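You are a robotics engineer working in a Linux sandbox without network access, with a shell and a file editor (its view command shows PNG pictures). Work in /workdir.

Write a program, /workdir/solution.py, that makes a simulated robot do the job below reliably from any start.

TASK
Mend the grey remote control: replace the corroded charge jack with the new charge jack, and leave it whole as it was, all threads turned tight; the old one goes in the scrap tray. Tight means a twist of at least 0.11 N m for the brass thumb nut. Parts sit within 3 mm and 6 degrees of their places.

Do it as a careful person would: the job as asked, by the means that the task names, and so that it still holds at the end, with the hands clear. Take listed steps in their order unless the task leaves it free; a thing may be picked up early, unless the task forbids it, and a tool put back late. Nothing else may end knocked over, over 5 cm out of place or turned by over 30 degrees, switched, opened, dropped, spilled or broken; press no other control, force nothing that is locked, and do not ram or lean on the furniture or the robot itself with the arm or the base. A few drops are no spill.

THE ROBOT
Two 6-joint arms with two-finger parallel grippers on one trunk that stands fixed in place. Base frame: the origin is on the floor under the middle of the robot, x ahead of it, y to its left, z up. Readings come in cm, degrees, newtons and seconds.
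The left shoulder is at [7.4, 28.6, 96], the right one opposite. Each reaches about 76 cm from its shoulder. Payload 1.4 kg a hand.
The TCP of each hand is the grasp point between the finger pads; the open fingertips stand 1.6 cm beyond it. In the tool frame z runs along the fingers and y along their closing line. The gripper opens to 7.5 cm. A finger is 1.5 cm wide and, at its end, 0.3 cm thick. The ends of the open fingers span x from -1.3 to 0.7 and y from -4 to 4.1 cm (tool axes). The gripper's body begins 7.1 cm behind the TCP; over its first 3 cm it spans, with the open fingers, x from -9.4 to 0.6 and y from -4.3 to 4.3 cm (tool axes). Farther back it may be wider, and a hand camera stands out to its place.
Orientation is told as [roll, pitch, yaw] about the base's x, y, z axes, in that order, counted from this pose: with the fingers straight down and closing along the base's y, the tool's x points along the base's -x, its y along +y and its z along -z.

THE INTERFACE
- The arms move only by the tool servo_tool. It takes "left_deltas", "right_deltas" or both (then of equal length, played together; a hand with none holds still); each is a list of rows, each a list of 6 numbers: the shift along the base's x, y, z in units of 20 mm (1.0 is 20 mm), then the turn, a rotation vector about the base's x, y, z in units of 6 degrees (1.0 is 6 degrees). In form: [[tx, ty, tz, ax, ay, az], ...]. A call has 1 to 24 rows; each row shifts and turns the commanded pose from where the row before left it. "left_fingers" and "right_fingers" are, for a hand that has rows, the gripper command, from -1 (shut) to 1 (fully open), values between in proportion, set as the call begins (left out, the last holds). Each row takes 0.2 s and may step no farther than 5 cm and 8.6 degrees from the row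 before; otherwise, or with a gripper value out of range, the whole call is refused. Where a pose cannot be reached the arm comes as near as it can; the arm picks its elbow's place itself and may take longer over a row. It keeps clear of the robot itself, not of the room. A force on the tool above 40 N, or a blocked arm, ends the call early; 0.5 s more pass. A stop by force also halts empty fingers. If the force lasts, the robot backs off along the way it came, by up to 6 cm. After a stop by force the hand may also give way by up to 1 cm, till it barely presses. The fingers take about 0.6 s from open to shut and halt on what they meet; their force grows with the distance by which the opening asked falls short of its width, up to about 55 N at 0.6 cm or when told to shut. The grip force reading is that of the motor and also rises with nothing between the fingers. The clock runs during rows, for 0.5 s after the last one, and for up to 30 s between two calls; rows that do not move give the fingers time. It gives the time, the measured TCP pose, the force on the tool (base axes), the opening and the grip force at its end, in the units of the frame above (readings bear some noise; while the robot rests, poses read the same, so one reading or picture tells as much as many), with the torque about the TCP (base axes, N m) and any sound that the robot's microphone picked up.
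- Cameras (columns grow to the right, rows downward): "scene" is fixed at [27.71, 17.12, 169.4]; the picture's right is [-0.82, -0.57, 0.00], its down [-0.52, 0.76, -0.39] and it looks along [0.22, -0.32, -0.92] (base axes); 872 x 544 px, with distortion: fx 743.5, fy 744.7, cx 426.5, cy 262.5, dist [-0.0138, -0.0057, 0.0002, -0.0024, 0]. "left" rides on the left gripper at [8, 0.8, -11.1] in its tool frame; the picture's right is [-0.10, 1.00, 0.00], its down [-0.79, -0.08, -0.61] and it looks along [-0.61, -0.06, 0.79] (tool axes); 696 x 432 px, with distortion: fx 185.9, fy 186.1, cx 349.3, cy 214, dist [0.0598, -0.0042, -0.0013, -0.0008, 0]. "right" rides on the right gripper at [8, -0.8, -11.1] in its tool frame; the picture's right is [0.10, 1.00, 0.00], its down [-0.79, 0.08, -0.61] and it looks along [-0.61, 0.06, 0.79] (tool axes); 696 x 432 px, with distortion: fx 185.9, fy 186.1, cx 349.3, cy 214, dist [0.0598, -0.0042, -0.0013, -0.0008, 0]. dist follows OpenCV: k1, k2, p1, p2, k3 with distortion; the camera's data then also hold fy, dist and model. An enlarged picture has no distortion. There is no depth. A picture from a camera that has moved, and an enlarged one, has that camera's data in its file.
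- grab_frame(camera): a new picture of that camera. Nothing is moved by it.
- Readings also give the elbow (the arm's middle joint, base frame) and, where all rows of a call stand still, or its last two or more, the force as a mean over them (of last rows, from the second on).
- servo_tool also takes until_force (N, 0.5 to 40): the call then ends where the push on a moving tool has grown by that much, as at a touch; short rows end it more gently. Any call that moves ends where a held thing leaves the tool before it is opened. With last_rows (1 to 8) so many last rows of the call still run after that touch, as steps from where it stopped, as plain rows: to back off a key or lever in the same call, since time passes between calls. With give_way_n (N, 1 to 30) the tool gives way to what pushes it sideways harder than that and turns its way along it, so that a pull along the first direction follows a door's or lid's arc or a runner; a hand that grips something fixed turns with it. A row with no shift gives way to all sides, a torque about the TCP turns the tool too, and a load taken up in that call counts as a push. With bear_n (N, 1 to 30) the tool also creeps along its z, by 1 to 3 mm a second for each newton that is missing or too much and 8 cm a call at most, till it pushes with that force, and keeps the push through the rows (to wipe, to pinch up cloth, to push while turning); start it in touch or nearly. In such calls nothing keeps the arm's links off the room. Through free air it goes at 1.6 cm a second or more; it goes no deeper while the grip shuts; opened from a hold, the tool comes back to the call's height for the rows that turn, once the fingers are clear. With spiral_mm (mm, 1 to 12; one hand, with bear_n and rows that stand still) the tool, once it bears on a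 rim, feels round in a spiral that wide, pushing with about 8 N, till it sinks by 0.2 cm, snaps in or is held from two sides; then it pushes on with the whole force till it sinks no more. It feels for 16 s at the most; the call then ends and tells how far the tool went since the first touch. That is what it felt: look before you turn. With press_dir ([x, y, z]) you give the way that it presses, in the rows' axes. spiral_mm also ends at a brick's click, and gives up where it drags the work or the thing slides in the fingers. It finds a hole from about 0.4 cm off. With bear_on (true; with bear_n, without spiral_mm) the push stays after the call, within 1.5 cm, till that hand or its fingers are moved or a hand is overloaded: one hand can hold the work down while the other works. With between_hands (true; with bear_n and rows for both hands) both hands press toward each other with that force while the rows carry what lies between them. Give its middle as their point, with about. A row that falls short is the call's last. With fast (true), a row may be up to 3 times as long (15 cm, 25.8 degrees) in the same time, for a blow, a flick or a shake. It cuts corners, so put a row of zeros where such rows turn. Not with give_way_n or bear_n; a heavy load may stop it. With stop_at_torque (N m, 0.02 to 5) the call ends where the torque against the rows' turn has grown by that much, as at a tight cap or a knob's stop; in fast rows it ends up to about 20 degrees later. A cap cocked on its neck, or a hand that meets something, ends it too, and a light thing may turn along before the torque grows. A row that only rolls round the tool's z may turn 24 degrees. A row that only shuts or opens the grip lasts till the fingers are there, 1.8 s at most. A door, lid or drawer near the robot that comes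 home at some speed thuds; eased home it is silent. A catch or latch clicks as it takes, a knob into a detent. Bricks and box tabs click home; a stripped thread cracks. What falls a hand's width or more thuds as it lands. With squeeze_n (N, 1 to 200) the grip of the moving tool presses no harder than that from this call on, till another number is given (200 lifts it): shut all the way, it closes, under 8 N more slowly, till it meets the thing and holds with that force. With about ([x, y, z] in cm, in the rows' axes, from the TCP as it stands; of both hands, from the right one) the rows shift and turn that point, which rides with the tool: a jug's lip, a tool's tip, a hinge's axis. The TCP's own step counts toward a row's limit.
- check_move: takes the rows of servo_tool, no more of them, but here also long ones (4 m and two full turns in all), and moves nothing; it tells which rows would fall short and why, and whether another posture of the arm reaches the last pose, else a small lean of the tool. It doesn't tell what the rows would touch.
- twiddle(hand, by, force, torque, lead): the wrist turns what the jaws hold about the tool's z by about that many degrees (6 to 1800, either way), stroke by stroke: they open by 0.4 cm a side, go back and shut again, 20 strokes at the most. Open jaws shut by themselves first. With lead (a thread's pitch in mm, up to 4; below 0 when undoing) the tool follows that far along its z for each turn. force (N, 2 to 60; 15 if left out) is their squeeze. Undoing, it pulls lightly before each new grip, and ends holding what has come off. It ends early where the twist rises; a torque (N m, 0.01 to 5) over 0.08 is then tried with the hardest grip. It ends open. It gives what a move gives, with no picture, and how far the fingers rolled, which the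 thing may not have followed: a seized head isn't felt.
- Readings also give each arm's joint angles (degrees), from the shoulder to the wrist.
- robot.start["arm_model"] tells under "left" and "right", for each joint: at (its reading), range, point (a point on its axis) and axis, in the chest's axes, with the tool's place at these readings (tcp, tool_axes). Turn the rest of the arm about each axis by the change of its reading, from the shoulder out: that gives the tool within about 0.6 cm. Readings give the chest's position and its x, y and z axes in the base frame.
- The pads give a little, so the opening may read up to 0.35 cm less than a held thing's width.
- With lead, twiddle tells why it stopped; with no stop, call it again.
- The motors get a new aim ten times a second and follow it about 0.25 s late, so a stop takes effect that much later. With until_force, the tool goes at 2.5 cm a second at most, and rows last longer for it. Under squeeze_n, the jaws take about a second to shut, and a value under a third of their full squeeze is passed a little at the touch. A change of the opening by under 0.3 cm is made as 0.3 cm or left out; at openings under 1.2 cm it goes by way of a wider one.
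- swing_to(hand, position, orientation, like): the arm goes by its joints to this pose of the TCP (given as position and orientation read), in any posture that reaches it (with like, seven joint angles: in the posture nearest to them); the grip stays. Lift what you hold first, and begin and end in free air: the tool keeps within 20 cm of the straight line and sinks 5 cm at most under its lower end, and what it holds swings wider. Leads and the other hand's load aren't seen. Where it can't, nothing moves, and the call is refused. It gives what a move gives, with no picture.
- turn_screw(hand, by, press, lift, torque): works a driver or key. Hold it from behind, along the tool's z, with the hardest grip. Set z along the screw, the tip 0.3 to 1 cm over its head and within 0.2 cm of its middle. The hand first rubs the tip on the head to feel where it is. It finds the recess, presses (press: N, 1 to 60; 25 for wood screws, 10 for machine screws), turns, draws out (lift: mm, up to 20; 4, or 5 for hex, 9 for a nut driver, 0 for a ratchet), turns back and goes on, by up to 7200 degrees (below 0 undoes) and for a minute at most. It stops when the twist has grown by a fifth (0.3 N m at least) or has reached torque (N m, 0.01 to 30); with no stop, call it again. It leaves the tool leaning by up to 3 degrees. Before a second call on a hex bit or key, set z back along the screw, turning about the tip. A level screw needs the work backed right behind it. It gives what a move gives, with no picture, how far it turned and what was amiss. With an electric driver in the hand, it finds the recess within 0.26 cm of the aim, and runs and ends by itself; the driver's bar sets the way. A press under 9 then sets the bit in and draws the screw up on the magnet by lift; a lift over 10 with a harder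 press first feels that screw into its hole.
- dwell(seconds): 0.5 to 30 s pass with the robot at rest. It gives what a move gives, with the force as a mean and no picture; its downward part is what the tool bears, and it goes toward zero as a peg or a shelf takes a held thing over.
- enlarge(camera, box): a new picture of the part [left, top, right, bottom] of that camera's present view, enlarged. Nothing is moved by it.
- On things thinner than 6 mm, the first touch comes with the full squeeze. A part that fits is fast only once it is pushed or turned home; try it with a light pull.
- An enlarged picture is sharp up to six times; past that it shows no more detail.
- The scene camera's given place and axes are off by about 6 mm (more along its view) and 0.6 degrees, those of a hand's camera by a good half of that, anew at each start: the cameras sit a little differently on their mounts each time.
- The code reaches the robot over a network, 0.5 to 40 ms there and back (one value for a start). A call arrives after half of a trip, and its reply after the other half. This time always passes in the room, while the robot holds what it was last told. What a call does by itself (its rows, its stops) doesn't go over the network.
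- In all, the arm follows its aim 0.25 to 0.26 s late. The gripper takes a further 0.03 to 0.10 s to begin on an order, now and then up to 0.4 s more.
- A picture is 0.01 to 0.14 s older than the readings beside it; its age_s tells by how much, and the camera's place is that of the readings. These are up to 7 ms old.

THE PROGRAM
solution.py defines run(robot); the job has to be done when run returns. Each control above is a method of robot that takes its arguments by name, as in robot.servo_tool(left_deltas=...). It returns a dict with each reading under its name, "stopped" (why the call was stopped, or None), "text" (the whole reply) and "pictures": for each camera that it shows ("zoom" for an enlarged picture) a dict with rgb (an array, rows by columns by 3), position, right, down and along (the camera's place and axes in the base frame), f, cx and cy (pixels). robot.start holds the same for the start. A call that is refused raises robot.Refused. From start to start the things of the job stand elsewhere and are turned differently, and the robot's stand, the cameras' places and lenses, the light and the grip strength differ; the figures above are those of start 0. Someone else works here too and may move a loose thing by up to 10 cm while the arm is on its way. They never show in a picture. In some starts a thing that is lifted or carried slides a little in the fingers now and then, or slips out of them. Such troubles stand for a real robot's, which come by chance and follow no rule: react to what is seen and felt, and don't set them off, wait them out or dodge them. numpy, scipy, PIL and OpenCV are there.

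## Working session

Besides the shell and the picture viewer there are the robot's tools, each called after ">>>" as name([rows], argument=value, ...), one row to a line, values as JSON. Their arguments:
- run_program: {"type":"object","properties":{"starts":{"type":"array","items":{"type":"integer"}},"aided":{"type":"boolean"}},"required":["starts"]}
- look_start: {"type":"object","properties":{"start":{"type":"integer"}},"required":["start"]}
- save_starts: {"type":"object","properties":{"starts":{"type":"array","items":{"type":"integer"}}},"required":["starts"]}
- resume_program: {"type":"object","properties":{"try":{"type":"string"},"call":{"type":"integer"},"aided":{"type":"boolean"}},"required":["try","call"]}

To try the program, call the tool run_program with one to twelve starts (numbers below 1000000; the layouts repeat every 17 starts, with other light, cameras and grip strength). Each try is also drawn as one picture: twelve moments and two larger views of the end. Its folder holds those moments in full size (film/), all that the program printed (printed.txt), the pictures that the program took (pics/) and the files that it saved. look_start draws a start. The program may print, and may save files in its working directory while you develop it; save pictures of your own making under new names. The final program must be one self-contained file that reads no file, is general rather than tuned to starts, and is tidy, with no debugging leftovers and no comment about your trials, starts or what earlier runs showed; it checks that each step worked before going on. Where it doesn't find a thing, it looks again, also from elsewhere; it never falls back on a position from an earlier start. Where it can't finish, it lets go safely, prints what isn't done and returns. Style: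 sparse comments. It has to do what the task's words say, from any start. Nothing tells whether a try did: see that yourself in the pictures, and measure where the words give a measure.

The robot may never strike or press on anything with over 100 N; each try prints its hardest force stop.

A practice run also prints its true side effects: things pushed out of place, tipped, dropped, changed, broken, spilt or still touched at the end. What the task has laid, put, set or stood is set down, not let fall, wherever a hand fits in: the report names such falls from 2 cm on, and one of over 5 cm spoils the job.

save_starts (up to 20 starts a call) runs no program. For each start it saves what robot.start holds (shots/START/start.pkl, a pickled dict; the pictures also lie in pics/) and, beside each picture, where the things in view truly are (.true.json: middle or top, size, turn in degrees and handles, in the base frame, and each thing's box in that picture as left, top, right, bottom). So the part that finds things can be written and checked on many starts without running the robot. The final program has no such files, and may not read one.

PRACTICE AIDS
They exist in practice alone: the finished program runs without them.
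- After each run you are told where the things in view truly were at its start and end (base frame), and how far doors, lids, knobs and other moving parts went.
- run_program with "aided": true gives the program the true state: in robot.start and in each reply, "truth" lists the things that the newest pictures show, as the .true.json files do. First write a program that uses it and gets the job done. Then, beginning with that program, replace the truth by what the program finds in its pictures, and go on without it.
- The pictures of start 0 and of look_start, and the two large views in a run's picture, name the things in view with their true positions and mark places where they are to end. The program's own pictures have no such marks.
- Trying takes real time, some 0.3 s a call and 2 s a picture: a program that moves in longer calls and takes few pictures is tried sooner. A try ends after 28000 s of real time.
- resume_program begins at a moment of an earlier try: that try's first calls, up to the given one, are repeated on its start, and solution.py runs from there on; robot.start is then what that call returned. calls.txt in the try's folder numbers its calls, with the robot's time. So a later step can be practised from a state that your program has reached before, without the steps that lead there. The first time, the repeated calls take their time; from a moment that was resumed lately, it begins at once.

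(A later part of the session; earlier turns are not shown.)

```bash
cd /workdir; ls -l --time-style=full-iso runs/031_start*/job0.pkl runs/031_start*/printed.txt; awk '/===== 3/,0' runs/031_start0/log.txt | cut -c1-200 | head -120
```

```text
-rw-r--r-- 1 agent agent 8086315 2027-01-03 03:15:58.236933629 +0000 runs/031_start0/job0.pkl
-rw-r--r-- 1 agent agent     150 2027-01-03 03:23:31.180952734 +0000 runs/031_start0/printed.txt
-rw-r--r-- 1 agent agent 8086315 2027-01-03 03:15:55.240933503 +0000 runs/031_start1/job0.pkl
-rw-r--r-- 1 agent agent     183 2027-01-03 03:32:56.868976593 +0000 runs/031_start1/printed.txt
-rw-r--r-- 1 agent agent 8086315 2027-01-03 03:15:58.072933622 +0000 runs/031_start5/job0.pkl
-rw-r--r-- 1 agent agent     250 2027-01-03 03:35:27.869171664 +0000 runs/031_start5/printed.txt
===== 3 lift the battery pack out 159
161 r travel [0.13 -0.14 0.04 0.11 -0.28 -0.03]
162 r fix [-0.09 0.34 -0.12 0.15 -0.04 -0.05] 0.89 298
163 r go [-0.10 -0.13 -0.25 -0.29 0.62 0.03]
164 r fix [-0.14 0.03 0.11 -0.07 0.05 -0.06] 0.85 277
165 r nudge [-0.08 0.01 -0.14 -0.22 0.39 0.03] [0.00 0.44 0.00 0.10 -0.27 0.00] [0.04 0.31 -0.10 0.10 -0.06 -0.02]
166 r fix [-0.06 0.00 -0.00 -0.02 -0.02 -0.07] 0.84 272
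167 r go [-0.05 -0.01 -0.14 -0.20 0.49 0.02]
168 r fix [0.04 -0.06 0.03 0.04 0.18 0.03] 0.82 245
169 r nudge [-0.02 -0.09 -0.20 -0.38 0.46 -0.02] [0.00 0.24 0.00 0.00 0.17 0.00] [0.03 0.07 -0.18 0.10 0.01 0.03]
170 r nudge [0.03 -0.02 0.12 -0.06 0.19 -0.00] [0.00 0.27 0.00 0.00 0.17 0.00] [0.01 0.42 0.01 -0.03 0.13 0.01]
171 r nudge [-0.07 -0.08 -0.28 -0.29 0.67 0.01] [0.00 -0.15 0.00 0.00 0.00 0.00] [0.03 -0.53 -0.01 0.01 0.06 0.03]
172 r fix [-0.07 -0.01 -0.01 0.07 -0.03 0.01] 0.81 240
173 r nudge [-0.07 0.03 -0.24 -0.26 0.60 -0.01] [0.00 0.34 0.00 0.00 0.00 0.00] [-0.07 -0.01 0.06 -0.04 -0.01 -0.07]
174 r nudge [-0.08 0.01 -0.20 -0.26 0.60 -0.01] [0.00 0.31 0.00 0.00 -0.11 0.00] [0.02 0.05 0.01 -0.06 0.00 0.02]
175 r nudge [0.02 0.01 0.02 -0.14 0.31 -0.08] [0.00 0.26 0.00 0.00 -0.16 0.00] [0.05 0.24 0.08 -0.02 -0.06 -0.01]
176 r fix [-0.01 0.00 0.01 0.01 -0.08 -0.05] 0.79 237
177 r grip 2.81 32.50
178 r fix [-0.01 0.01 -0.02 -0.04 0.04 -0.04] 0.82 239
179 r go [-0.07 0.04 0.48 0.10 0.01 0.09]
180 r fix [-0.03 -0.15 -0.44 -1.36 0.06 0.34] 0.79 231
182 r fix [0.03 -0.01 0.03 -0.12 -0.05 0.03] 0.80 234
183 r go [-0.06 0.04 0.94 0.20 0.01 -0.02]
184 r fix [-0.05 -0.17 -0.48 -1.74 0.00 0.18] 0.78 232
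186 r fix [0.04 -0.01 0.07 -0.07 0.05 -0.01] 0.79 234
187 r go [0.00 0.01 1.14 0.31 -0.08 -0.04]
188 r fix [-0.13 -0.21 -0.74 -2.81 0.03 0.30] 0.77 232
191 r grip 3.91 0.10
192 r go [0.01 0.04 0.06 -0.00 -0.00 0.00]
TROUBLE the battery pack does not lift
195 r travel [0.11 0.09 0.13 0.37 -0.26 0.11]
196 r fix [0.16 0.30 0.93 3.44 -0.15 -0.63] 0.89 299
197 r go [-0.09 -0.13 -0.11 -0.18 0.05 -0.06]
198 r fix [-0.08 -0.05 -0.03 0.40 -0.11 0.10] 0.81 260
199 r go [0.04 -0.11 -0.02 -0.05 -0.02 -0.16]
200 r fix [-0.11 0.11 0.07 0.11 0.18 0.01] 0.75 234
201 r grip 2.83 31.90
202 r fix [0.04 -0.02 -0.02 -0.02 -0.03 -0.06] 0.77 235
203 r go [0.03 0.06 0.61 0.11 -0.19 0.06]
204 r fix [0.00 -0.06 -0.34 -0.81 -0.14 0.03] 0.79 241
206 r fix [0.01 -0.02 0.04 -0.06 0.00 0.01] 0.78 241
207 r go [0.03 0.08 0.95 0.21 -0.28 -0.07]
208 r fix [-0.01 -0.10 -0.49 -1.82 0.11 0.00] 0.75 232
210 r fix [-0.03 0.02 0.05 -0.12 0.01 -0.01] 0.74 230
211 r go [0.07 0.06 1.12 0.32 -0.48 -0.21]
212 r fix [-0.07 -0.20 -0.76 -2.94 0.05 0.48] 0.71 222
215 r grip 3.92 0.10
216 r go [-0.02 -0.13 -0.04 -0.23 0.38 -0.11]
TROUBLE the battery pack does not lift
219 r travel [0.06 -0.01 0.12 -0.04 -0.08 -0.08]
220 r fix [0.23 0.05 0.66 1.89 -0.12 -0.15] 0.42 139
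221 r fix [0.13 0.52 1.41 5.42 0.20 -0.73] 0.91 344
222 r go [-0.12 -0.13 -0.35 -0.35 0.31 -0.14]
223 r fix [-0.20 -0.00 -0.29 0.22 -0.21 0.09] 0.76 247
224 r nudge [-0.15 -0.02 -0.06 -0.11 0.01 -0.24] [0.00 0.00 0.00 0.33 -0.29 0.00] [0.03 0.05 -0.16 0.19 -0.04 0.02]
225 r nudge [-0.11 -0.04 -0.06 -0.10 -0.09 -0.26] [0.00 0.00 0.00 0.31 -0.19 0.00] [0.03 0.02 -0.06 0.12 -0.04 0.03]
226 r fix [-0.09 0.00 -0.02 -0.05 -0.08 -0.01] 0.76 248
227 r go [-0.00 -0.09 -0.09 -0.12 -0.03 -0.22]
228 r fix [0.07 0.16 0.05 0.02 0.13 -0.12] 0.73 232
229 r nudge [-0.01 -0.01 -0.13 0.17 -0.33 -0.01] [0.00 0.20 0.00 0.33 0.16 0.00] [0.04 0.06 -0.04 0.43 0.25 0.10]
230 r nudge [-0.02 -0.01 -0.14 0.16 -0.33 -0.11] [0.00 0.15 0.00 0.00 0.00 -0.17] [-0.02 -0.00 -0.02 0.03 -0.04 -0.11]
231 r nudge [-0.02 0.03 -0.07 0.36 -0.32 -0.12] [0.00 0.16 0.00 0.00 0.04 0.00] [0.02 0.09 0.00 0.01 0.17 -0.03]
232 r fix [-0.01 -0.01 -0.00 0.12 0.12 -0.01] 0.74 236
233 r grip 2.90 31.40
234 r fix [-0.05 0.03 -0.01 0.03 -0.05 0.08] 0.77 240
235 r go [0.09 0.15 0.75 0.22 -0.38 0.02]
236 r fix [0.14 0.02 -0.21 -0.21 -0.24 -0.33] 0.76 235
238 r fix [0.08 -0.02 0.05 -0.11 0.01 0.06] 0.76 236
239 r go [0.10 0.02 0.90 0.33 -0.48 -0.20]
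240 r fix [-0.07 -0.09 -0.51 -1.98 -0.06 -0.03] 0.75 232
242 r fix [0.02 0.00 0.04 -0.22 0.00 -0.04] 0.75 232
243 r go [0.21 0.02 1.06 0.46 -0.96 -0.28]
244 r fix [-0.12 -0.11 -0.80 -2.75 0.18 0.36] 0.63 196
247 r grip 3.96 0.00
248 r go [0.09 -0.02 -0.08 0.11 -0.19 -0.14]
TROUBLE the battery pack does not lift
```

View /workdir/runs/031_start0/film.png

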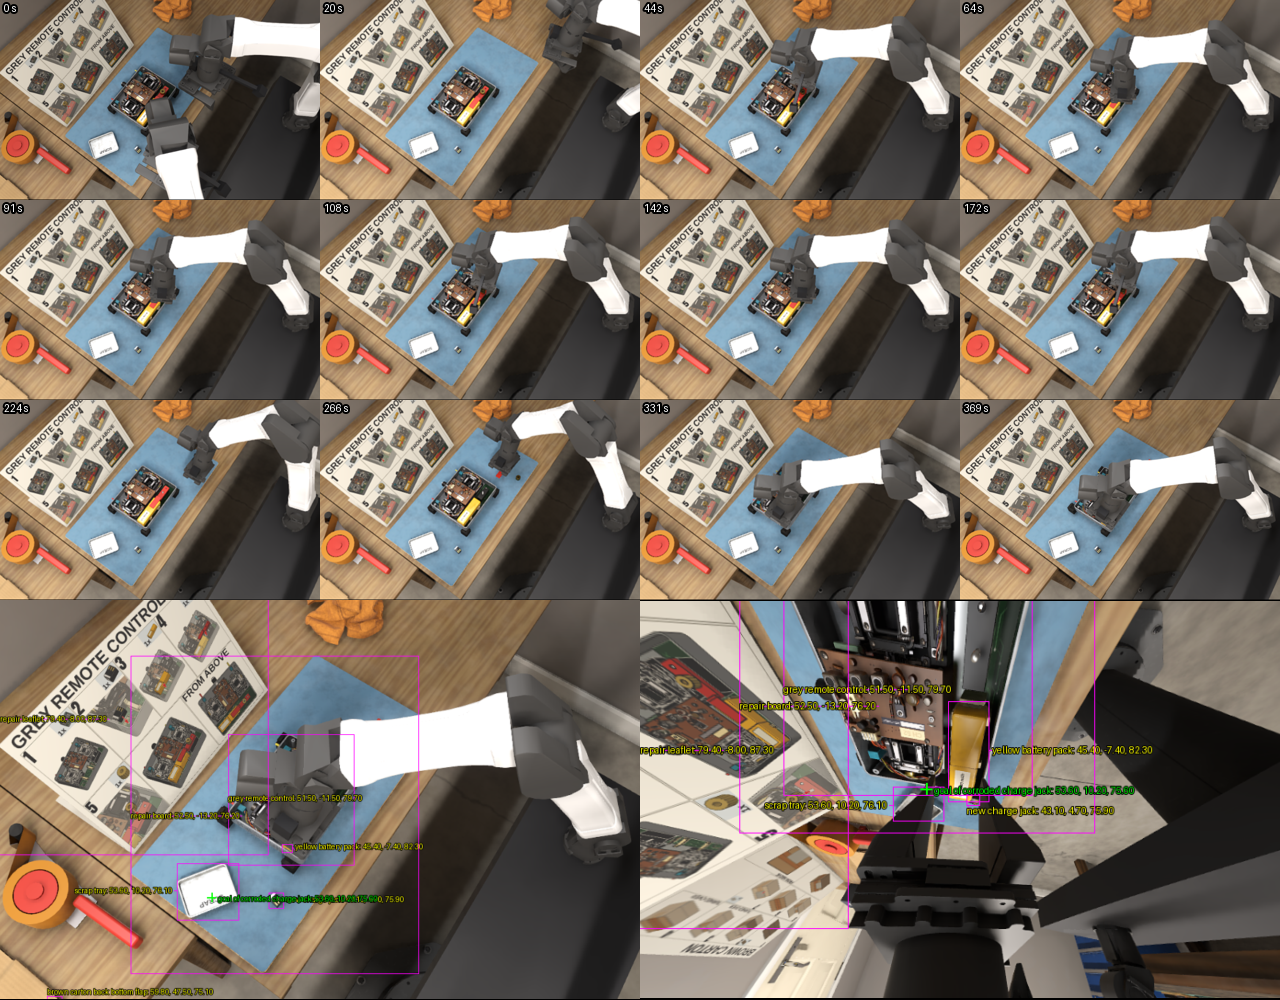

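```bash
cd /workdir && for s in 1 5; do echo "#### $s"; awk '/===== 3/,/===== 6/' runs/031_start$s/log.txt | grep -v "nudge" | cut -c1-170; done
```

```text
#### 1
===== 3 lift the battery pack out 138
140 r travel [0.00 -0.09 -0.33 -0.18 0.14 0.07]
141 r fix [-0.09 0.07 -0.11 0.10 -0.09 0.08] 0.91 305
142 r go [-0.10 0.04 -0.25 -0.39 0.26 0.02]
143 r fix [0.04 -0.04 0.03 0.09 -0.07 0.04] 0.86 286
144 r go [-0.03 -0.02 -0.27 -0.43 0.37 0.10]
145 r fix [-0.03 0.05 0.02 0.03 0.11 0.04] 0.83 252
149 r fix [-0.01 0.02 -0.01 -0.02 -0.07 -0.03] 0.82 245
152 r fix [-0.00 0.01 0.02 -0.06 0.03 -0.03] 0.82 243
153 r grip 2.81 33.80
154 r fix [-0.01 0.00 -0.01 0.06 0.05 0.03] 0.85 245
155 r go [-0.01 0.01 0.84 0.00 -0.10 -0.02]
156 r fix [-0.01 -0.02 -0.10 -0.04 -0.01 -0.00] 0.87 254
158 r fix [-0.00 0.00 0.04 0.01 -0.02 0.09] 0.87 252
159 r go [-0.04 0.02 0.98 0.30 -0.19 -0.04]
160 r fix [0.02 -0.03 -0.04 0.05 -0.09 -0.01] 0.87 258
162 r fix [-0.00 -0.00 0.05 -0.01 -0.01 0.00] 0.86 256
163 r go [0.18 0.17 0.31 0.50 -0.39 -0.08]
164 r fix [-0.04 0.01 0.01 0.03 -0.00 -0.05] 0.87 259
165 r go [0.05 0.10 0.28 0.39 -0.15 0.05]
165 r park battery pack [8.00 -17.00 0.00 0.00 0.00 0.00]
167 r travel [0.11 0.20 0.17 0.49 -0.19 -0.12]
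168 r load [-0.06 -0.01 0.05 -0.09 -0.58 -0.13] 0.94 103 [7.89 -17.15 1.29 0.09 0.25 0.26] T(7.90 -17.13 1.70 y-0 t0)
169 r go [0.17 0.11 -0.33 0.40 -0.58 0.30]
170 r go [0.16 0.10 -0.88 0.40 -0.48 0.22]
172 r grip 3.93 0.00
173 r go [0.09 0.05 0.03 0.10 -0.29 0.04]
174 r sight battery pack [7.81 -17.16 -0.38 -0.36 0.09 -0.30] 0.89 1.00 T(7.90 -17.13 -0.00 y-0 t0)
===== 4 put the corroded jack in the scrap tray 174
176 r travel [0.26 -0.11 -0.31 0.17 0.92 -0.12]
178 l travel [-0.02 -0.06 -0.01 0.18 0.19 0.25]
179 l fix [-0.36 0.22 -0.05 -0.82 -0.72 -0.30] 0.84 247
180 l go [-0.04 -0.05 -0.08 -0.29 -0.16 -0.08]
181 l fix [-0.07 -0.07 -0.01 -0.03 -0.04 0.17] 0.76 189
182 l go [0.02 0.08 -0.08 -0.24 -0.13 0.04]
183 l fix [0.04 -0.08 -0.04 0.09 -0.05 -0.04] 0.62 108
187 l fix [0.03 -0.00 -0.03 0.01 -0.02 0.14] 0.61 106
188 l grip 1.41 30.20
189 r travel [0.04 0.02 0.14 0.50 -0.02 0.07]
190 r fix [0.09 -0.18 0.30 0.45 0.26 0.28] 0.76 307
191 r go [0.29 0.09 0.37 0.37 -0.29 -0.16]
192 r fix [0.07 0.11 -0.01 -0.11 0.09 -0.03] 0.78 286
195 r fix [0.08 0.01 -0.02 -0.01 0.01 0.01] 0.77 292
196 r go [0.00 -0.02 -0.07 0.02 0.02 0.23]
197 r drive [-0.22 0.00 -0.38 -0.48 0.42 0.19] [0.00 8.00 -22.00] [-0.50 -8.10 23.50] 0.00 
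198 l grip 1.36 55.80
199 l drive [0.01 0.15 -0.06 0.19 -0.11 0.01] [-0.43 0.32 4.00] [3.10 -0.90 -2.80] 1.36 
200 l drive [0.35 -0.22 0.83 -0.76 -1.03 0.02] [-0.64 0.48 6.00] [0.80 -0.30 -2.50] 1.36 pop
201 l go [-0.07 0.02 -0.02 0.09 -0.00 -0.00]
202 r drive [-0.04 0.11 -0.05 0.42 0.45 0.14] [0.00 0.00 0.00] [-0.60 -4.50 6.50] 0.00 
203 r go [0.28 0.15 0.30 0.09 -0.29 -0.05]
204 r go [0.02 -0.12 -0.06 0.11 0.16 0.23]
205 l fix [0.04 0.07 0.05 -0.10 0.06 -0.21] 0.71 163
205 l choose 0.00 5.27 [-8.64 21.31 2.72 0.00 -10.28 -90.00]
206 r travel [0.38 -0.22 0.01 -0.23 0.07 0.12]
208 l travel [-0.09 0.01 0.03 -0.19 0.10 -0.04]
209 l sight scrap tray [-8.78 21.08 -0.21 0.56 -0.84 96.22] 0.59 0.90 T(-8.70 21.27 -0.00 y-84 t0)
210 l travel [0.12 -0.05 0.02 -0.24 -0.37 -0.06]
211 l load [0.02 0.01 -0.11 0.01 3.78 0.06] 1.00 38 [-8.90 21.22 1.99 4.02 0.37 0.00] T(-8.80 21.07 1.90 y-0 t0)
212 l go [0.03 0.01 -0.62 -0.43 -0.27 0.13]
214 l grip 2.48 0.10
215 l go [-0.14 0.14 -0.13 0.22 0.18 0.16]
216 l sight corroded jack [-8.77 21.06 0.48 0.15 -0.92 0.14] 0.97 1.00 T(-8.70 21.07 0.40 y-0 t0)
===== 5 fit the new jack 216
216 l choose 3.00 3.04 [0.97 21.44 2.28 0.20 -10.97 -53.94]
218 l travel [-0.24 0.06 -0.06 -0.24 0.22 -0.45]
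219 l sight new jack [0.87 21.32 -0.06 -0.67 0.21 -144.12] 0.80 1.00 T(1.10 21.37 0.00 y-144 t0)
220 l go [-0.04 -0.07 0.09 0.02 0.15 -0.12]
221 l sight new jack [0.85 21.47 0.01 -0.84 0.19 -143.82] 0.79 1.00 T(1.10 21.37 0.00 y-144 t0)
222 l go [-0.07 -0.03 -0.01 -0.06 0.02 -0.10]
223 l sight new jack [0.80 21.36 0.00 -0.99 0.03 -144.28] 0.79 1.00 T(1.10 21.37 0.00 y-144 t0)
225 l grip 1.41 32.20
226 l go [-0.13 0.04 0.07 0.06 0.27 0.06]
227 l load [-0.05 0.00 0.06 -0.14 -0.45 -0.06] 0.77 48 [1.06 21.34 1.40 -0.32 0.34 -143.73] T(1.30 21.37 1.50 y-143 t1)
227 l park new jack [0.00 23.00 0.00 0.00 0.00 0.00]
229 l travel [0.03 0.14 -0.02 -0.03 -0.16 0.00]
230 l load [-0.01 -0.00 0.01 -0.10 -0.44 0.05] 0.79 49 [-0.04 22.88 1.51 0.47 0.27 -0.04] T(0.40 22.97 1.60 y1 t1)
231 l go [0.06 0.01 -0.53 0.12 -0.17 0.30]
233 l grip 2.50 0.00
234 l go [-0.21 0.06 0.05 0.11 0.39 -0.02]
235 l sight new jack [-0.14 23.01 -0.04 0.17 0.98 0.06] 0.84 1.00 T(0.40 23.17 0.00 y-0 t0)
235 l choose 0.00 2.47 [-0.11 23.15 2.24 -1.00 -10.83 -89.75]
238 l travel [0.05 0.12 -0.01 0.18 0.23 0.22]
239 l sight new jack [0.18 23.25 -0.04 -0.50 0.98 0.02] 0.78 1.00 T(0.40 23.17 0.00 y-0 t0)
240 l go [-0.17 0.02 0.03 -0.29 0.31 0.15]
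241 l sight new jack [0.16 23.17 -0.08 -0.90 0.73 -0.08] 0.87 1.00 T(0.40 23.17 0.00 y-0 t0)
242 l go [-0.07 0.02 0.01 -0.08 0.13 -0.10]
243 l sight new jack [0.10 22.97 -0.20 -1.31 0.35 0.04] 0.88 1.00 T(0.40 23.17 0.00 y-0 t0)
245 l grip 1.41 31.50
246 l go [-0.24 0.14 0.05 0.22 0.38 0.01]
247 l load [-0.14 -0.01 0.14 -0.04 -1.73 0.04] 0.93 56 [0.33 22.62 1.15 -3.26 0.58 -0.68] T(0.70 23.07 1.50 y-0 t0)
249 l travel [-0.16 0.19 -0.14 0.34 0.31 0.21]
250 l fix [-0.03 0.03 0.04 0.02 0.20 0.01] 0.77 238
251 l load [0.02 0.00 -0.03 -0.01 0.31 0.02] 0.88 53 [0.35 11.70 7.29 -0.23 -0.35 -0.22] T(0.30 11.87 7.50 y-0 t3)
252 l fix [0.00 0.00 -0.00 0.00 0.00 -0.00] 0.78 241
256 l fix [-0.01 0.01 -0.04 -0.08 -0.15 0.03] 0.78 213
257 l go [0.06 -0.05 0.15 -0.13 -0.02 -0.22]
258 l fix [0.07 0.03 -0.01 -0.07 0.12 -0.10] 0.68 157
258 l hover [0.21 11.98 4.15 0.02 -6.93 0.09] T(0.00 12.17 4.30 y1 t8)
259 l drive [-0.08 -0.19 0.01 0.09 0.18 -0.12] (0, 1, 0) [-0.10 0.40 1.90] 1.41 
260 l drive [-0.25 -0.33 0.28 -0.90 0.15 -0.46] (-3, 1, 0) [4.00 -3.90 -0.30] 1.41 
261 l drive [-0.21 -0.10 0.17 -0.04 0.36 0.18] (-1, 0.5, -1) [-2.60 1.20 2.40] 1.41 
262 l fix [0.09 -0.17 0.10 0.46 -0.16 0.01] 0.67 123
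262 l in [-0.03 12.09 3.29 0.12 -0.09 0.26] T(-0.10 12.27 3.50 y1 t3)
263 l grip 1.41 56.10
265 l drive [-0.04 -0.15 0.04 -0.01 -0.20 -0.27] (0, 0, -6) [0.30 -0.70 2.20] 1.41 
266 l drive [-0.05 -0.15 -0.01 -0.10 0.00 -0.19] (0, 0, -9) [-0.20 0.50 3.90] 1.41 
267 l drive [-0.04 -0.09 -0.11 -0.20 0.01 -0.09] (0, 0, -12) [-0.30 -0.50 6.60] 1.41 
268 l drive [-0.03 -0.10 -0.29 -0.31 0.02 -0.18] (0, 0, -15) [0.50 0.00 14.80] 1.41 snap
269 l drive [0.07 -0.14 -0.03 -0.12 -0.29 -0.15] (0, 0, 0) [-0.20 1.80 3.90] 1.41 
271 l grip 2.50 0.10
272 l go [-0.12 0.13 0.12 0.11 0.29 0.05]
===== 6 put the battery pack back 272
#### 5
===== 3 lift the battery pack out 158
160 r travel [-0.26 -0.16 -0.43 0.03 0.61 -0.21]
161 r fix [-0.10 0.02 -0.09 -0.02 -0.06 -0.09] 0.89 287
162 r go [-0.29 -0.09 -0.11 -0.10 0.32 0.02]
163 r fix [0.08 -0.07 0.03 0.05 0.08 0.13] 0.87 271
167 r fix [0.01 0.01 -0.03 0.06 -0.05 -0.03] 0.89 281
171 r fix [0.03 -0.01 0.01 0.01 0.05 0.06] 0.89 275
173 r fix [-0.07 -0.00 -0.04 -0.01 -0.05 -0.04] 0.86 274
174 r go [-0.26 -0.17 -0.18 -0.14 0.23 -0.12]
175 r fix [0.01 -0.03 0.08 0.09 0.04 0.03] 0.86 251
178 r fix [-0.03 0.03 0.01 0.04 0.02 -0.04] 0.81 237
179 r grip 2.81 34.00
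180 r fix [0.01 -0.00 0.00 0.01 0.00 -0.02] 0.86 243
181 r go [-0.26 -0.09 -0.27 -0.10 0.20 0.04]
182 r fix [0.01 -0.02 -0.06 0.01 -0.15 0.05] 0.90 266
183 r go [0.10 0.14 0.34 0.44 -0.80 -0.01]
183 r park battery pack [8.00 -17.00 0.00 0.00 0.00 0.00]
185 r travel [-0.54 0.06 -0.66 -0.02 1.54 0.18]
186 r load [-0.07 -0.01 0.06 0.05 -0.50 -0.09] 0.95 102 [8.64 -16.97 2.12 0.52 -1.60 -0.10] T(8.80 -16.93 2.30 y-0 t2)
187 r go [-0.07 0.14 -0.56 0.59 0.26 -0.06]
189 r grip 3.91 0.00
190 r go [-0.25 -0.01 0.09 -0.00 0.29 -0.04]
191 r sight battery pack [8.03 -17.13 -0.13 -0.38 -0.11 0.01] 0.91 1.00 T(8.30 -16.93 -0.00 y-0 t0)
===== 4 put the corroded jack in the scrap tray 191
193 r travel [-0.04 -0.08 -0.18 0.26 1.08 -0.08]
195 l travel [0.11 -0.04 -0.12 4.29 4.45 0.11]
196 l fix [-0.11 -0.09 0.03 0.35 -0.37 0.03] 0.72 246
197 l go [-0.05 0.01 -0.19 0.24 0.18 0.06]
198 l fix [-0.08 -0.04 -0.02 0.04 -0.02 0.10] 0.75 209
199 l go [-0.14 -0.04 -0.12 0.21 0.19 -0.05]
200 l fix [0.02 -0.02 -0.01 0.02 0.08 -0.06] 0.64 124
204 l fix [0.09 0.09 -0.01 -0.12 -0.03 -0.16] 0.66 131
208 l fix [-0.06 -0.06 -0.03 -0.02 0.07 0.06] 0.65 123
212 l fix [-0.07 -0.05 0.04 0.15 -0.09 0.23] 0.66 129
216 l fix [0.04 0.03 0.01 0.04 -0.02 -0.08] 0.65 144
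219 l grip 1.42 33.40
220 r travel [0.00 -0.04 0.10 -0.12 0.11 -0.19]
221 r fix [0.13 -0.14 0.09 -0.02 0.06 0.11] 0.78 313
222 r go [-0.06 0.14 -0.10 0.18 -0.08 0.15]
223 r fix [-0.03 0.03 -0.01 -0.13 0.00 0.05] 0.79 297
224 r go [-0.02 -0.06 -0.13 -0.18 -0.03 0.15]
225 r drive [-0.31 0.26 -0.29 -0.48 0.48 0.44] [0.00 8.00 -22.00] [-1.30 -4.70 18.30] 0.00 
226 l grip 1.37 57.20
227 l drive [0.05 0.08 -0.03 0.10 -0.00 0.10] [-0.62 0.56 4.00] [-0.10 0.80 -2.60] 1.37 
228 l drive [0.16 -0.01 0.64 -0.31 -0.48 0.24] [-0.93 0.83 6.00] [2.40 -1.70 -1.00] 1.37 pop
229 l go [-0.02 -0.11 -0.05 -0.00 -0.09 -0.07]
230 r drive [-0.06 0.15 0.01 0.29 0.22 0.17] [0.00 0.00 0.00] [0.30 -1.70 3.10] 0.00 
231 r go [-0.27 0.10 -0.10 0.06 0.46 0.19]
232 r go [-0.28 0.09 -0.06 0.00 0.33 0.40]
233 l fix [0.05 0.01 -0.00 0.01 0.00 -0.05] 0.68 194
233 l choose 0.10 6.96 [8.22 25.60 2.76 0.00 -15.51 -70.00]
234 r travel [-0.15 -0.06 -0.41 0.19 1.52 0.16]
236 l travel [-0.04 0.01 -0.11 -0.24 -0.15 -0.12]
237 l sight scrap tray [7.78 24.87 -0.06 -0.16 -0.07 167.25] 0.71 0.89 T(8.00 25.47 -0.00 y-13 t0)
238 l travel [-0.01 -0.10 0.06 0.26 -0.06 -0.30]
239 l load [0.13 0.02 -0.07 -0.01 2.18 0.06] 0.97 37 [7.74 25.13 1.89 1.95 0.13 20.24] T(7.80 24.87 1.80 y20 t0)
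240 l go [-0.17 0.02 -0.71 0.04 0.57 0.01]
242 l grip 2.47 0.00
243 l go [0.05 -0.10 0.06 0.00 0.00 -0.10]
244 l sight corroded jack [7.92 25.24 0.76 0.00 -0.07 19.79] 0.85 1.00 T(8.00 24.87 0.40 y20 t0)
===== 5 fit the new jack 244
244 l choose 3.67 1.02 [-6.45 11.45 2.32 0.07 -37.70 33.79]
246 l travel [-0.07 0.10 -0.19 0.13 0.28 0.11]
247 l sight new jack [-5.82 12.01 0.23 -0.31 0.12 -57.04] 1.00 0.46 T(-5.70 12.07 0.00 y-56 t0)
248 l go [-0.02 -0.02 -0.06 0.08 0.02 0.04]
249 l sight new jack [-5.54 12.03 -0.07 -0.35 -0.06 -63.57] 0.78 0.36 T(-5.70 12.07 0.00 y-56 t0)
250 l go [0.01 -0.08 -0.02 0.03 0.10 0.04]
251 l sight new jack [-5.62 12.17 -0.22 -0.32 0.27 -55.36] 0.71 0.28 T(-5.70 12.07 0.00 y-56 t0)
252 l grip 1.40 32.80
253 l go [0.10 -0.10 0.25 -0.15 -0.21 -0.08]
254 l load [0.02 0.01 0.08 0.01 0.27 0.29] 0.90 54 [-5.95 12.17 1.42 -0.68 0.37 -57.30] T(-5.80 12.27 1.20 y-58 t0)
254 l park new jack [-2.00 22.00 0.00 0.00 0.00 -30.00]
256 l travel [0.06 -0.11 -0.07 -0.20 0.20 0.04]
257 l load [-0.00 0.00 0.01 -0.05 0.26 0.13] 0.93 56 [-2.05 22.12 1.56 0.01 0.05 -30.11] T(-1.80 22.07 1.50 y-30 t1)
258 l go [0.15 -0.24 -0.74 -0.44 -0.22 0.07]
260 l grip 2.50 0.00
261 l go [-0.04 -0.01 -0.02 0.28 0.29 -0.09]
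262 l sight new jack [-2.19 22.42 0.15 -0.31 0.23 -30.48] 0.80 1.00 T(-2.00 22.27 0.00 y-30 t0)
262 l choose 0.10 3.60 [-2.13 22.51 2.45 -0.24 -15.31 -120.42]
265 l travel [-0.06 -0.03 -0.04 -0.05 -0.08 0.05]
266 l fix [-0.05 -0.21 0.11 0.23 -0.07 -0.04] 0.56 170
267 l sight new jack [-1.84 22.29 0.16 -0.68 0.26 -30.51] 0.87 1.00 T(-2.00 22.27 0.00 y-30 t0)
268 l go [-0.03 0.08 -0.01 0.11 -0.11 0.06]
269 l sight new jack [-1.85 22.27 0.15 -0.97 0.26 -30.63] 0.99 1.00 T(-2.00 22.27 0.00 y-30 t0)
270 l go [-0.07 -0.03 0.10 -0.06 -0.01 0.13]
271 l sight new jack [-1.81 22.34 0.06 -1.19 0.14 -30.57] 0.97 1.00 T(-2.00 22.27 0.00 y-30 t0)
272 l grip 1.42 31.30
273 l go [-0.02 -0.03 0.00 -0.05 -0.08 0.03]
274 l load [-0.03 0.01 0.03 0.01 -0.25 0.27] 0.92 55 [-1.79 22.27 1.55 -1.34 0.33 -31.06] T(-1.90 22.17 1.50 y-32 t1)
276 l travel [0.04 -0.23 0.07 4.20 4.34 -0.20]
277 l fix [0.05 0.15 -0.11 -0.34 0.03 -0.04] 0.71 249
278 l load [0.00 0.00 -0.01 0.00 -0.28 0.04] 0.90 54 [0.18 11.82 6.96 -4.51 -4.04 0.18] T(0.00 11.87 6.90 y-0 t5)
279 l fix [-0.00 0.00 0.00 -0.00 -0.00 0.00] 0.71 248
283 l fix [-0.05 -0.08 -0.01 -0.02 -0.01 0.07] 0.73 245
287 l fix [0.04 0.06 -0.02 -0.05 -0.05 -0.06] 0.72 242
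288 l go [0.14 -0.04 0.22 -0.09 -0.40 0.09]
289 l fix [-0.09 -0.05 0.03 0.04 0.09 0.09] 0.69 188
293 l fix [0.07 0.07 -0.02 0.03 -0.09 -0.15] 0.68 187
296 l fix [0.02 0.03 0.03 -0.05 0.07 0.01] 0.69 188
296 l hover [0.31 11.93 4.19 -0.59 -6.81 0.58] T(0.20 11.97 4.20 y1 t7)
297 l drive [0.10 0.12 0.13 -0.20 -0.21 0.31] (0, 1, 0) [0.60 -0.50 5.70] 1.40 
298 l drive [-0.19 -0.13 0.52 -0.49 -0.00 -0.14] (-3, 1, 0) [6.10 -4.60 0.90] 1.40 
299 l drive [-0.07 0.18 0.30 -0.04 0.04 0.19] (-1, 0.5, -1) [-4.90 3.60 3.60] 1.40 
300 l fix [0.20 -0.07 0.13 0.32 0.05 0.01] 0.69 148
300 l in [0.01 12.27 3.47 -0.09 -0.27 0.29] T(-0.10 12.27 3.40 y-0 t1)
301 l grip 1.37 57.40
303 l drive [-0.01 -0.05 0.10 -0.10 -0.10 0.03] (0, 0, -6) [4.20 -3.40 5.00] 1.37 
304 l drive [-0.05 -0.03 -0.02 -0.10 -0.10 0.03] (0, 0, -9) [-1.40 1.20 4.60] 1.37 
305 l drive [-0.08 -0.01 -0.08 -0.10 -0.10 0.03] (0, 0, -12) [4.70 -3.70 10.40] 1.37 
306 l drive [-0.09 0.05 -0.15 0.00 0.10 -0.03] (0, 0, -15) [-2.80 1.20 10.50] 1.37 
307 l drive [-0.15 0.02 -0.20 0.10 0.10 -0.03] (0, 0, -18) [1.10 -0.20 12.30] 1.37 
308 l drive [-0.13 -0.00 -0.30 -0.00 -0.00 0.00] (0, 0, -21) [3.30 -2.40 16.80] 1.37 snap
309 l drive [0.00 -0.17 0.12 -0.40 -0.38 -0.09] (0, 0, 0) [0.20 -0.60 -0.30] 1.37 
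311 l grip 2.47 0.00
312 l go [-0.05 0.12 0.22 0.20 0.29 0.12]
===== 6 put the battery pack back 312
```

```bash
cd /workdir && sed -n 153,166p runs/031_start1/calls.txt | cut -c1-260; grep -c . runs/031_start1/calls.txt; grep -i -n "pop\|click\|snap\|thud" runs/031_start*/calls.txt | cut -c1-200 | head; echo; for s in 1 5; do echo "#### $s"; awk '/===== 6/,/===== 7/' runs/031_start$s/log.txt | grep -v "nudge" | cut -c1-170; done
```

```text
153 265.8 s servo_tool
154 265.8 s enlarge
155 268.6 s servo_tool
156 268.6 s enlarge
157 269.4 s servo_tool
158 269.4 s enlarge
159 272.6 s servo_tool
160 272.6 s enlarge
161 273.3 s servo_tool
162 273.3 s enlarge
163 276.9 s servo_tool
164 276.9 s enlarge
165 279.1 s servo_tool
166 284.5 s servo_tool
544

#### 1
===== 6 put the battery pack back 272
272 r choose 0.00 3.43 [7.81 -17.55 2.61 0.09 -10.64 89.69]
274 l travel [0.08 0.23 0.03 -0.56 0.49 -0.04]
276 r travel [0.08 -0.04 -0.01 0.02 -0.23 0.12]
277 r sight battery pack [7.92 -17.13 -0.15 -0.18 0.33 -0.06] 0.92 1.00 T(7.80 -17.13 -0.00 y-0 t0)
278 r go [-0.08 0.08 -0.02 0.10 -0.08 0.04]
279 r sight battery pack [7.93 -17.27 -0.20 -0.02 0.27 -0.31] 0.92 1.00 T(7.80 -17.13 -0.00 y-0 t0)
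280 r go [-0.06 0.05 0.09 -0.14 0.05 0.23]
281 r sight battery pack [7.93 -17.14 -0.26 0.10 0.38 -0.12] 0.93 1.00 T(7.80 -17.13 -0.00 y-0 t0)
283 r grip 2.81 33.50
284 r go [0.23 0.10 0.40 0.10 -0.49 -0.00]
285 r load [0.02 -0.00 -0.00 -0.06 -0.03 -0.36] 0.94 102 [7.65 -17.25 0.83 0.03 0.90 -0.13] T(7.50 -17.23 1.00 y-0 t1)
287 r travel [0.02 0.06 0.02 0.05 0.18 0.03]
288 r fix [-0.24 -0.01 -0.09 -0.01 -0.39 -0.32] 0.89 271
289 r load [0.00 -0.00 -0.01 -0.11 0.21 -0.02] 0.93 99 [-0.02 7.99 8.25 -0.64 -0.02 -0.30] T(-0.10 7.87 8.30 y-0 t1)
290 r go [0.05 0.09 -0.00 -0.06 -0.16 -0.04]
291 r fix [0.01 0.03 -0.04 -0.17 -0.00 -0.11] 0.91 287
293 r fix [-0.03 -0.00 -0.00 0.03 -0.06 0.06] 0.90 283
294 r drive [-0.18 0.06 0.19 0.19 0.32 0.02] (0, 1.5, 0) [-2.50 -6.00 -0.80] 2.81 
295 r fix [-0.08 0.10 0.05 -0.05 -0.02 0.03] 0.90 275
295 r wall [-0.10 8.47 6.08 -3.83 0.26 0.04] T(-0.20 8.47 6.20 y-0 t4)
296 r drive [0.12 -0.04 0.48 0.17 0.29 0.03] (0.0, 0.7, -3) [2.20 1.90 2.90] 2.81 
297 r fix [0.13 -0.20 0.02 0.06 -0.18 0.22] 0.86 252
297 r bay [-0.10 8.48 5.63 -0.01 0.31 0.26] T(-0.20 8.37 5.70 y-0 t0)
298 r drive [-0.02 0.00 -0.13 -0.51 0.31 0.16] (1.2, 0.7, -3) [-3.50 -2.40 2.70] 2.81 
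299 r fix [0.06 -0.08 -0.00 0.18 0.30 0.11] 0.88 254
299 r bay [0.02 8.45 4.97 -0.21 0.46 0.30] T(0.00 8.37 5.10 y-0 t1)
300 r drive [-0.09 0.13 0.14 -0.01 0.36 0.18] (0, 0, 0) [0.10 3.40 6.80] 2.81 
302 r grip 3.93 0.10
303 r go [0.11 0.24 0.57 0.60 -0.49 -0.00]
304 r fix [-0.13 0.10 -0.05 -0.15 -0.14 -0.09] 0.86 281
305 r sight battery pack [0.01 8.29 4.92 0.11 0.13 0.19] 0.88 1.00 T(-0.10 8.37 4.90 y-0 t0)
===== 7 put the pack clamp back 305
#### 5
===== 6 put the battery pack back 312
312 r choose 0.00 3.55 [8.03 -17.52 2.85 -0.11 -10.62 90.03]
314 l travel [-0.35 -0.01 -0.64 -0.42 1.85 0.13]
316 r travel [-0.22 0.21 -0.32 0.26 0.72 -0.01]
317 r sight battery pack [8.08 -17.01 -0.10 -0.29 -0.33 0.06] 0.92 1.00 T(8.30 -16.93 -0.00 y-0 t0)
318 r go [0.12 -0.08 0.05 -0.06 -0.09 0.11]
319 r sight battery pack [8.13 -17.03 -0.13 -0.07 -0.26 0.08] 0.88 1.00 T(8.30 -16.93 -0.00 y-0 t0)
320 r go [0.05 -0.04 -0.12 0.17 -0.22 -0.12]
321 r sight battery pack [8.16 -16.85 -0.19 -0.02 -0.49 0.24] 0.92 1.00 T(8.30 -16.93 -0.00 y-0 t0)
328 r grip 2.82 33.50
329 r go [-0.16 -0.02 0.00 0.10 0.10 0.02]
330 r load [0.01 -0.01 -0.08 0.11 -0.19 -0.58] 0.90 96 [8.31 -16.91 1.38 0.17 -0.37 -0.17] T(8.50 -16.93 1.50 y-0 t0)
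332 r travel [-0.11 -0.13 -0.09 0.04 0.07 -0.01]
333 r fix [-0.16 0.06 -0.06 0.16 -0.10 -0.08] 0.91 273
334 r load [-0.01 -0.01 -0.00 0.06 0.45 -0.19] 0.92 97 [0.18 8.28 8.40 -0.59 0.02 0.14] T(0.10 8.27 8.50 y-0 t1)
335 r go [-0.43 -0.12 -0.50 -0.64 0.84 -0.02]
336 r fix [0.02 0.02 -0.03 -0.04 0.07 -0.05] 0.91 277
340 r fix [-0.03 0.03 0.02 -0.10 0.05 -0.03] 0.91 282
344 r fix [0.03 -0.08 -0.02 -0.01 -0.05 0.06] 0.90 275
348 r fix [0.03 -0.01 -0.02 0.08 -0.00 0.00] 0.91 275
352 r fix [0.01 -0.02 -0.01 0.00 0.04 -0.01] 0.91 278
353 r drive [0.16 0.93 0.51 0.87 -0.60 0.63] (0, 1.5, 0) [-6.20 -4.50 -3.40] 2.82 
354 r fix [-0.27 0.16 0.10 -0.23 -0.12 -0.15] 0.92 250
354 r wall [0.36 9.18 6.42 -3.26 -0.81 0.45] T(0.30 9.17 6.50 y-0 t4)
355 r drive [0.47 0.49 0.69 1.78 -0.95 0.03] (0.0, 0.7, -3) [5.10 3.90 2.90] 2.82 
356 r fix [0.25 -0.16 -0.02 0.34 -0.06 0.18] 0.92 252
356 r bay [0.34 9.23 5.84 1.73 -0.66 0.27] T(0.30 9.17 5.90 y-0 t3)
357 r drive [0.73 0.47 0.73 2.01 -1.93 0.19] (1.2, 0.7, -3) [3.50 2.60 -1.00] 2.82 
358 r fix [0.04 -0.06 0.00 0.22 0.19 0.05] 0.89 250
358 r bay [0.90 9.01 5.86 2.20 -1.73 0.26] T(0.80 8.97 5.90 y-0 t3)
359 r drive [0.58 0.75 0.73 1.93 -1.72 -0.02] (-1.2, 0.7, -3) [6.40 2.00 1.60] 2.82 
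360 r fix [-0.26 0.24 0.06 -0.20 -0.02 -0.32] 0.85 246
360 r bay [0.75 8.97 5.85 1.92 -1.84 -0.40] T(0.70 8.87 5.90 y-1 t3)
361 r drive [0.76 0.36 0.68 1.29 -1.26 0.16] (2.4, 0.7, -3) [-9.20 -5.00 1.50] 2.82 
362 r fix [0.20 -0.22 0.01 0.07 0.12 0.23] 0.90 252
362 r bay [0.90 9.02 5.84 1.40 -1.24 0.38] T(0.80 8.97 5.90 y-0 t3)
363 r drive [0.34 0.52 0.73 1.74 -0.95 -0.33] (-2.4, 0.7, -3) [4.60 2.60 1.70] 2.82 
364 r fix [-0.18 0.31 0.00 -0.31 -0.12 -0.11] 0.82 236
364 r bay [0.41 8.81 5.80 1.61 -1.22 -0.52] T(0.30 8.77 5.90 y-1 t3)
TROUBLE the battery pack does not go into its bay
367 r fix [0.08 -0.25 -0.09 0.24 0.03 0.10] 0.84 243
368 r go [-0.53 -0.25 -0.42 -0.58 0.89 -0.00]
369 r fix [0.05 -0.01 -0.01 0.04 -0.17 0.10] 0.90 264
369 r park battery pack [8.00 -17.00 0.00 0.00 0.00 0.00]
371 r travel [-0.71 0.06 -0.82 -0.08 1.92 0.22]
372 r load [-0.00 0.01 -0.05 -0.16 -1.61 0.33] 0.95 101 [8.79 -17.03 2.38 1.71 -1.72 -0.51] T(8.90 -16.83 2.60 y-1 t3)
373 r go [-0.12 -0.04 -0.58 0.30 0.65 -0.05]
375 r grip 3.92 0.10
376 r go [-0.50 0.09 -0.44 0.11 1.17 0.05]
377 r sight battery pack [8.08 -17.05 -0.19 -0.31 -0.11 -0.42] 0.91 1.00 T(8.30 -16.73 -0.00 y-1 t0)
377 r choose 0.00 3.58 [8.07 -17.44 2.80 -0.11 -10.69 89.61]
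378 r travel [-0.51 0.06 -0.17 -0.07 0.91 -0.09]
379 r sight battery pack [8.06 -17.11 -0.18 -0.44 -0.24 -0.37] 0.92 1.00 T(8.30 -16.73 -0.00 y-1 t0)
380 r go [0.01 -0.00 -0.18 0.09 0.39 0.18]
381 r sight battery pack [8.10 -16.99 -0.19 -0.34 -0.06 -0.34] 0.92 1.00 T(8.30 -16.73 -0.00 y-1 t0)
382 r go [0.15 0.05 0.02 -0.01 -0.02 0.19]
383 r sight battery pack [8.14 -16.89 -0.23 -0.18 -0.01 -0.21] 0.89 1.00 T(8.30 -16.73 -0.00 y-1 t0)
385 r grip 2.82 35.30
386 r go [-0.36 0.06 -0.29 0.00 0.59 0.12]
387 r load [-0.03 -0.01 -0.01 -0.14 0.01 -0.31] 0.94 101 [8.51 -16.98 1.58 -0.20 -0.94 -0.29] T(8.70 -16.73 1.80 y-1 t1)
388 r STOP clock: 615.1
left_position: [32.48, 37.32, 96.32]
left_orientation: [0.5, -13.1, -24.9]
left_ft_force: [0.1, 0.5, -0.2]
left_wrist_torque: [0.0, -0.01, -0.03]
left_grip_width: 2.47
left_grip_force: 0.1
left_joint angles: [-14.5, -1.7, 0.0, 109.1, 62.0, 82.1, -38.6]
left_elbow: [7.2, 30.31, 122.4]
right_position: [56.41, -30.11, 90.32]
right_orientation: [-8.2, -10.7, 92.1]
right_ft_force: [1.1, 0.2, -1.8]
right_wrist_torque: [0.02, -0.05, 0.04]
right_grip_width: 0.0
right_grip_force: 33.2
right_joint angles: [1.3, 48.3, 0.0, 53.1, 70.5, 79.3, -89.3]
right_elbow: [27.7, -29.5, 113.61]
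right joints allow a turn about the tool's z of: [40.0, -20.0]
chest position: [0.01, -0.01, 96.0]
chest axes: [[1.0, 0.0, 0.0], [0.0, 1.0, 0.0], [0.0, 0.0, 1.0]]
stopped in row 10 (right hand): the held thing left the tool; the commanded pose is now the measured one
TROUBLE the right arm stopped: stopped in row 10 (right hand): the held thing left the tool; the commanded pose is now the measured one
392 r travel [-0.06 0.19 -0.36 -0.03 7.47 -0.24]
393 r fix [0.24 -0.19 0.02 0.30 0.29 -0.07] 0.80 367
395 r sight battery pack [9.52 -16.82 -0.24 0.02 -0.49 7.59] 0.83 1.00 T(9.30 -16.83 -0.00 y8 t0)
395 r choose 0.03 5.13 [9.55 -17.23 2.74 -0.50 -11.02 97.68]
397 r travel [-0.34 0.27 -0.18 -0.25 1.17 0.00]
398 r sight battery pack [9.16 -16.91 -0.11 -0.10 -0.35 7.75] 0.92 1.00 T(9.30 -16.83 -0.00 y8 t0)
399 r go [-0.23 0.04 -0.16 -0.04 0.95 -0.01]
402 r sight battery pack [9.18 -16.96 -0.11 -0.02 -0.21 7.77] 0.91 1.00 T(9.30 -16.83 -0.00 y8 t0)
403 r go [0.36 0.08 0.60 0.14 -0.47 0.09]
406 r sight battery pack [9.16 -16.90 -0.19 0.12 -0.03 7.71] 0.92 1.00 T(9.30 -16.83 -0.00 y8 t0)
407 r grip 2.82 34.10
408 r go [-0.25 0.02 -0.12 -0.01 0.79 -0.03]
409 r load [0.06 -0.01 -0.08 -0.16 0.13 -0.11] 0.94 101 [9.50 -17.01 1.52 -0.20 -1.74 7.78] T(9.60 -16.83 1.60 y8 t1)
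411 r travel [0.15 0.14 0.44 0.14 0.04 -0.06]
412 r fix [-0.03 0.08 -0.05 -0.18 -0.18 0.17] 0.88 263
413 r load [0.01 -0.00 -0.02 -0.16 0.20 -0.09] 0.88 93 [-0.05 8.10 7.92 -0.52 -0.11 0.30] T(-0.10 8.17 8.00 y-0 t1)
414 r go [0.14 0.09 0.15 0.07 -0.38 0.03]
415 r fix [-0.11 0.04 -0.00 -0.16 0.03 -0.19] 0.89 276
419 r fix [0.05 -0.01 -0.02 0.02 -0.04 -0.02] 0.91 277
422 r fix [0.04 -0.03 0.02 0.00 0.00 0.09] 0.92 281
423 r drive [-0.24 0.20 -0.15 0.22 0.57 0.29] (0, 1.5, 0) [-7.80 -5.80 -2.60] 2.82 
424 r fix [-0.19 0.14 0.01 -0.42 -0.35 -0.35] 0.53 155
424 r wall [-0.12 8.50 5.68 -4.13 0.20 -0.12] T(-0.20 8.57 5.80 y-0 t4)
425 r drive [-0.01 -0.15 0.46 0.11 -0.45 -0.12] (0.0, 0.7, -3) [5.70 3.40 2.60] 2.82 
426 r fix [0.19 -0.13 0.05 0.33 0.33 0.38] 0.85 245
426 r bay [-0.13 8.45 5.66 0.44 -0.20 0.33] T(-0.20 8.37 5.70 y-0 t1)
427 r drive [0.03 -0.09 -0.18 0.05 0.19 -0.40] (1.2, 0.7, -3) [-8.30 -2.70 1.20] 2.82 
428 r fix [0.05 -0.08 0.03 0.22 0.19 0.20] 0.81 228
428 r bay [0.08 8.37 4.96 0.24 0.36 -0.16] T(0.00 8.27 5.00 y-1 t1)
429 r drive [-0.08 0.05 0.16 0.34 0.26 -0.08] (0, 0, 0) [-0.70 1.10 9.70] 2.82 
431 r grip 3.92 0.10
432 r go [0.39 0.22 0.44 0.50 -0.78 -0.05]
433 r fix [-0.12 0.16 -0.04 -0.05 -0.06 -0.22] 0.83 262
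434 r sight battery pack [0.06 8.26 4.97 0.06 -0.11 -0.33] 0.89 1.00 T(0.00 8.27 4.90 y-1 t0)
===== 7 put the pack clamp back 434
```

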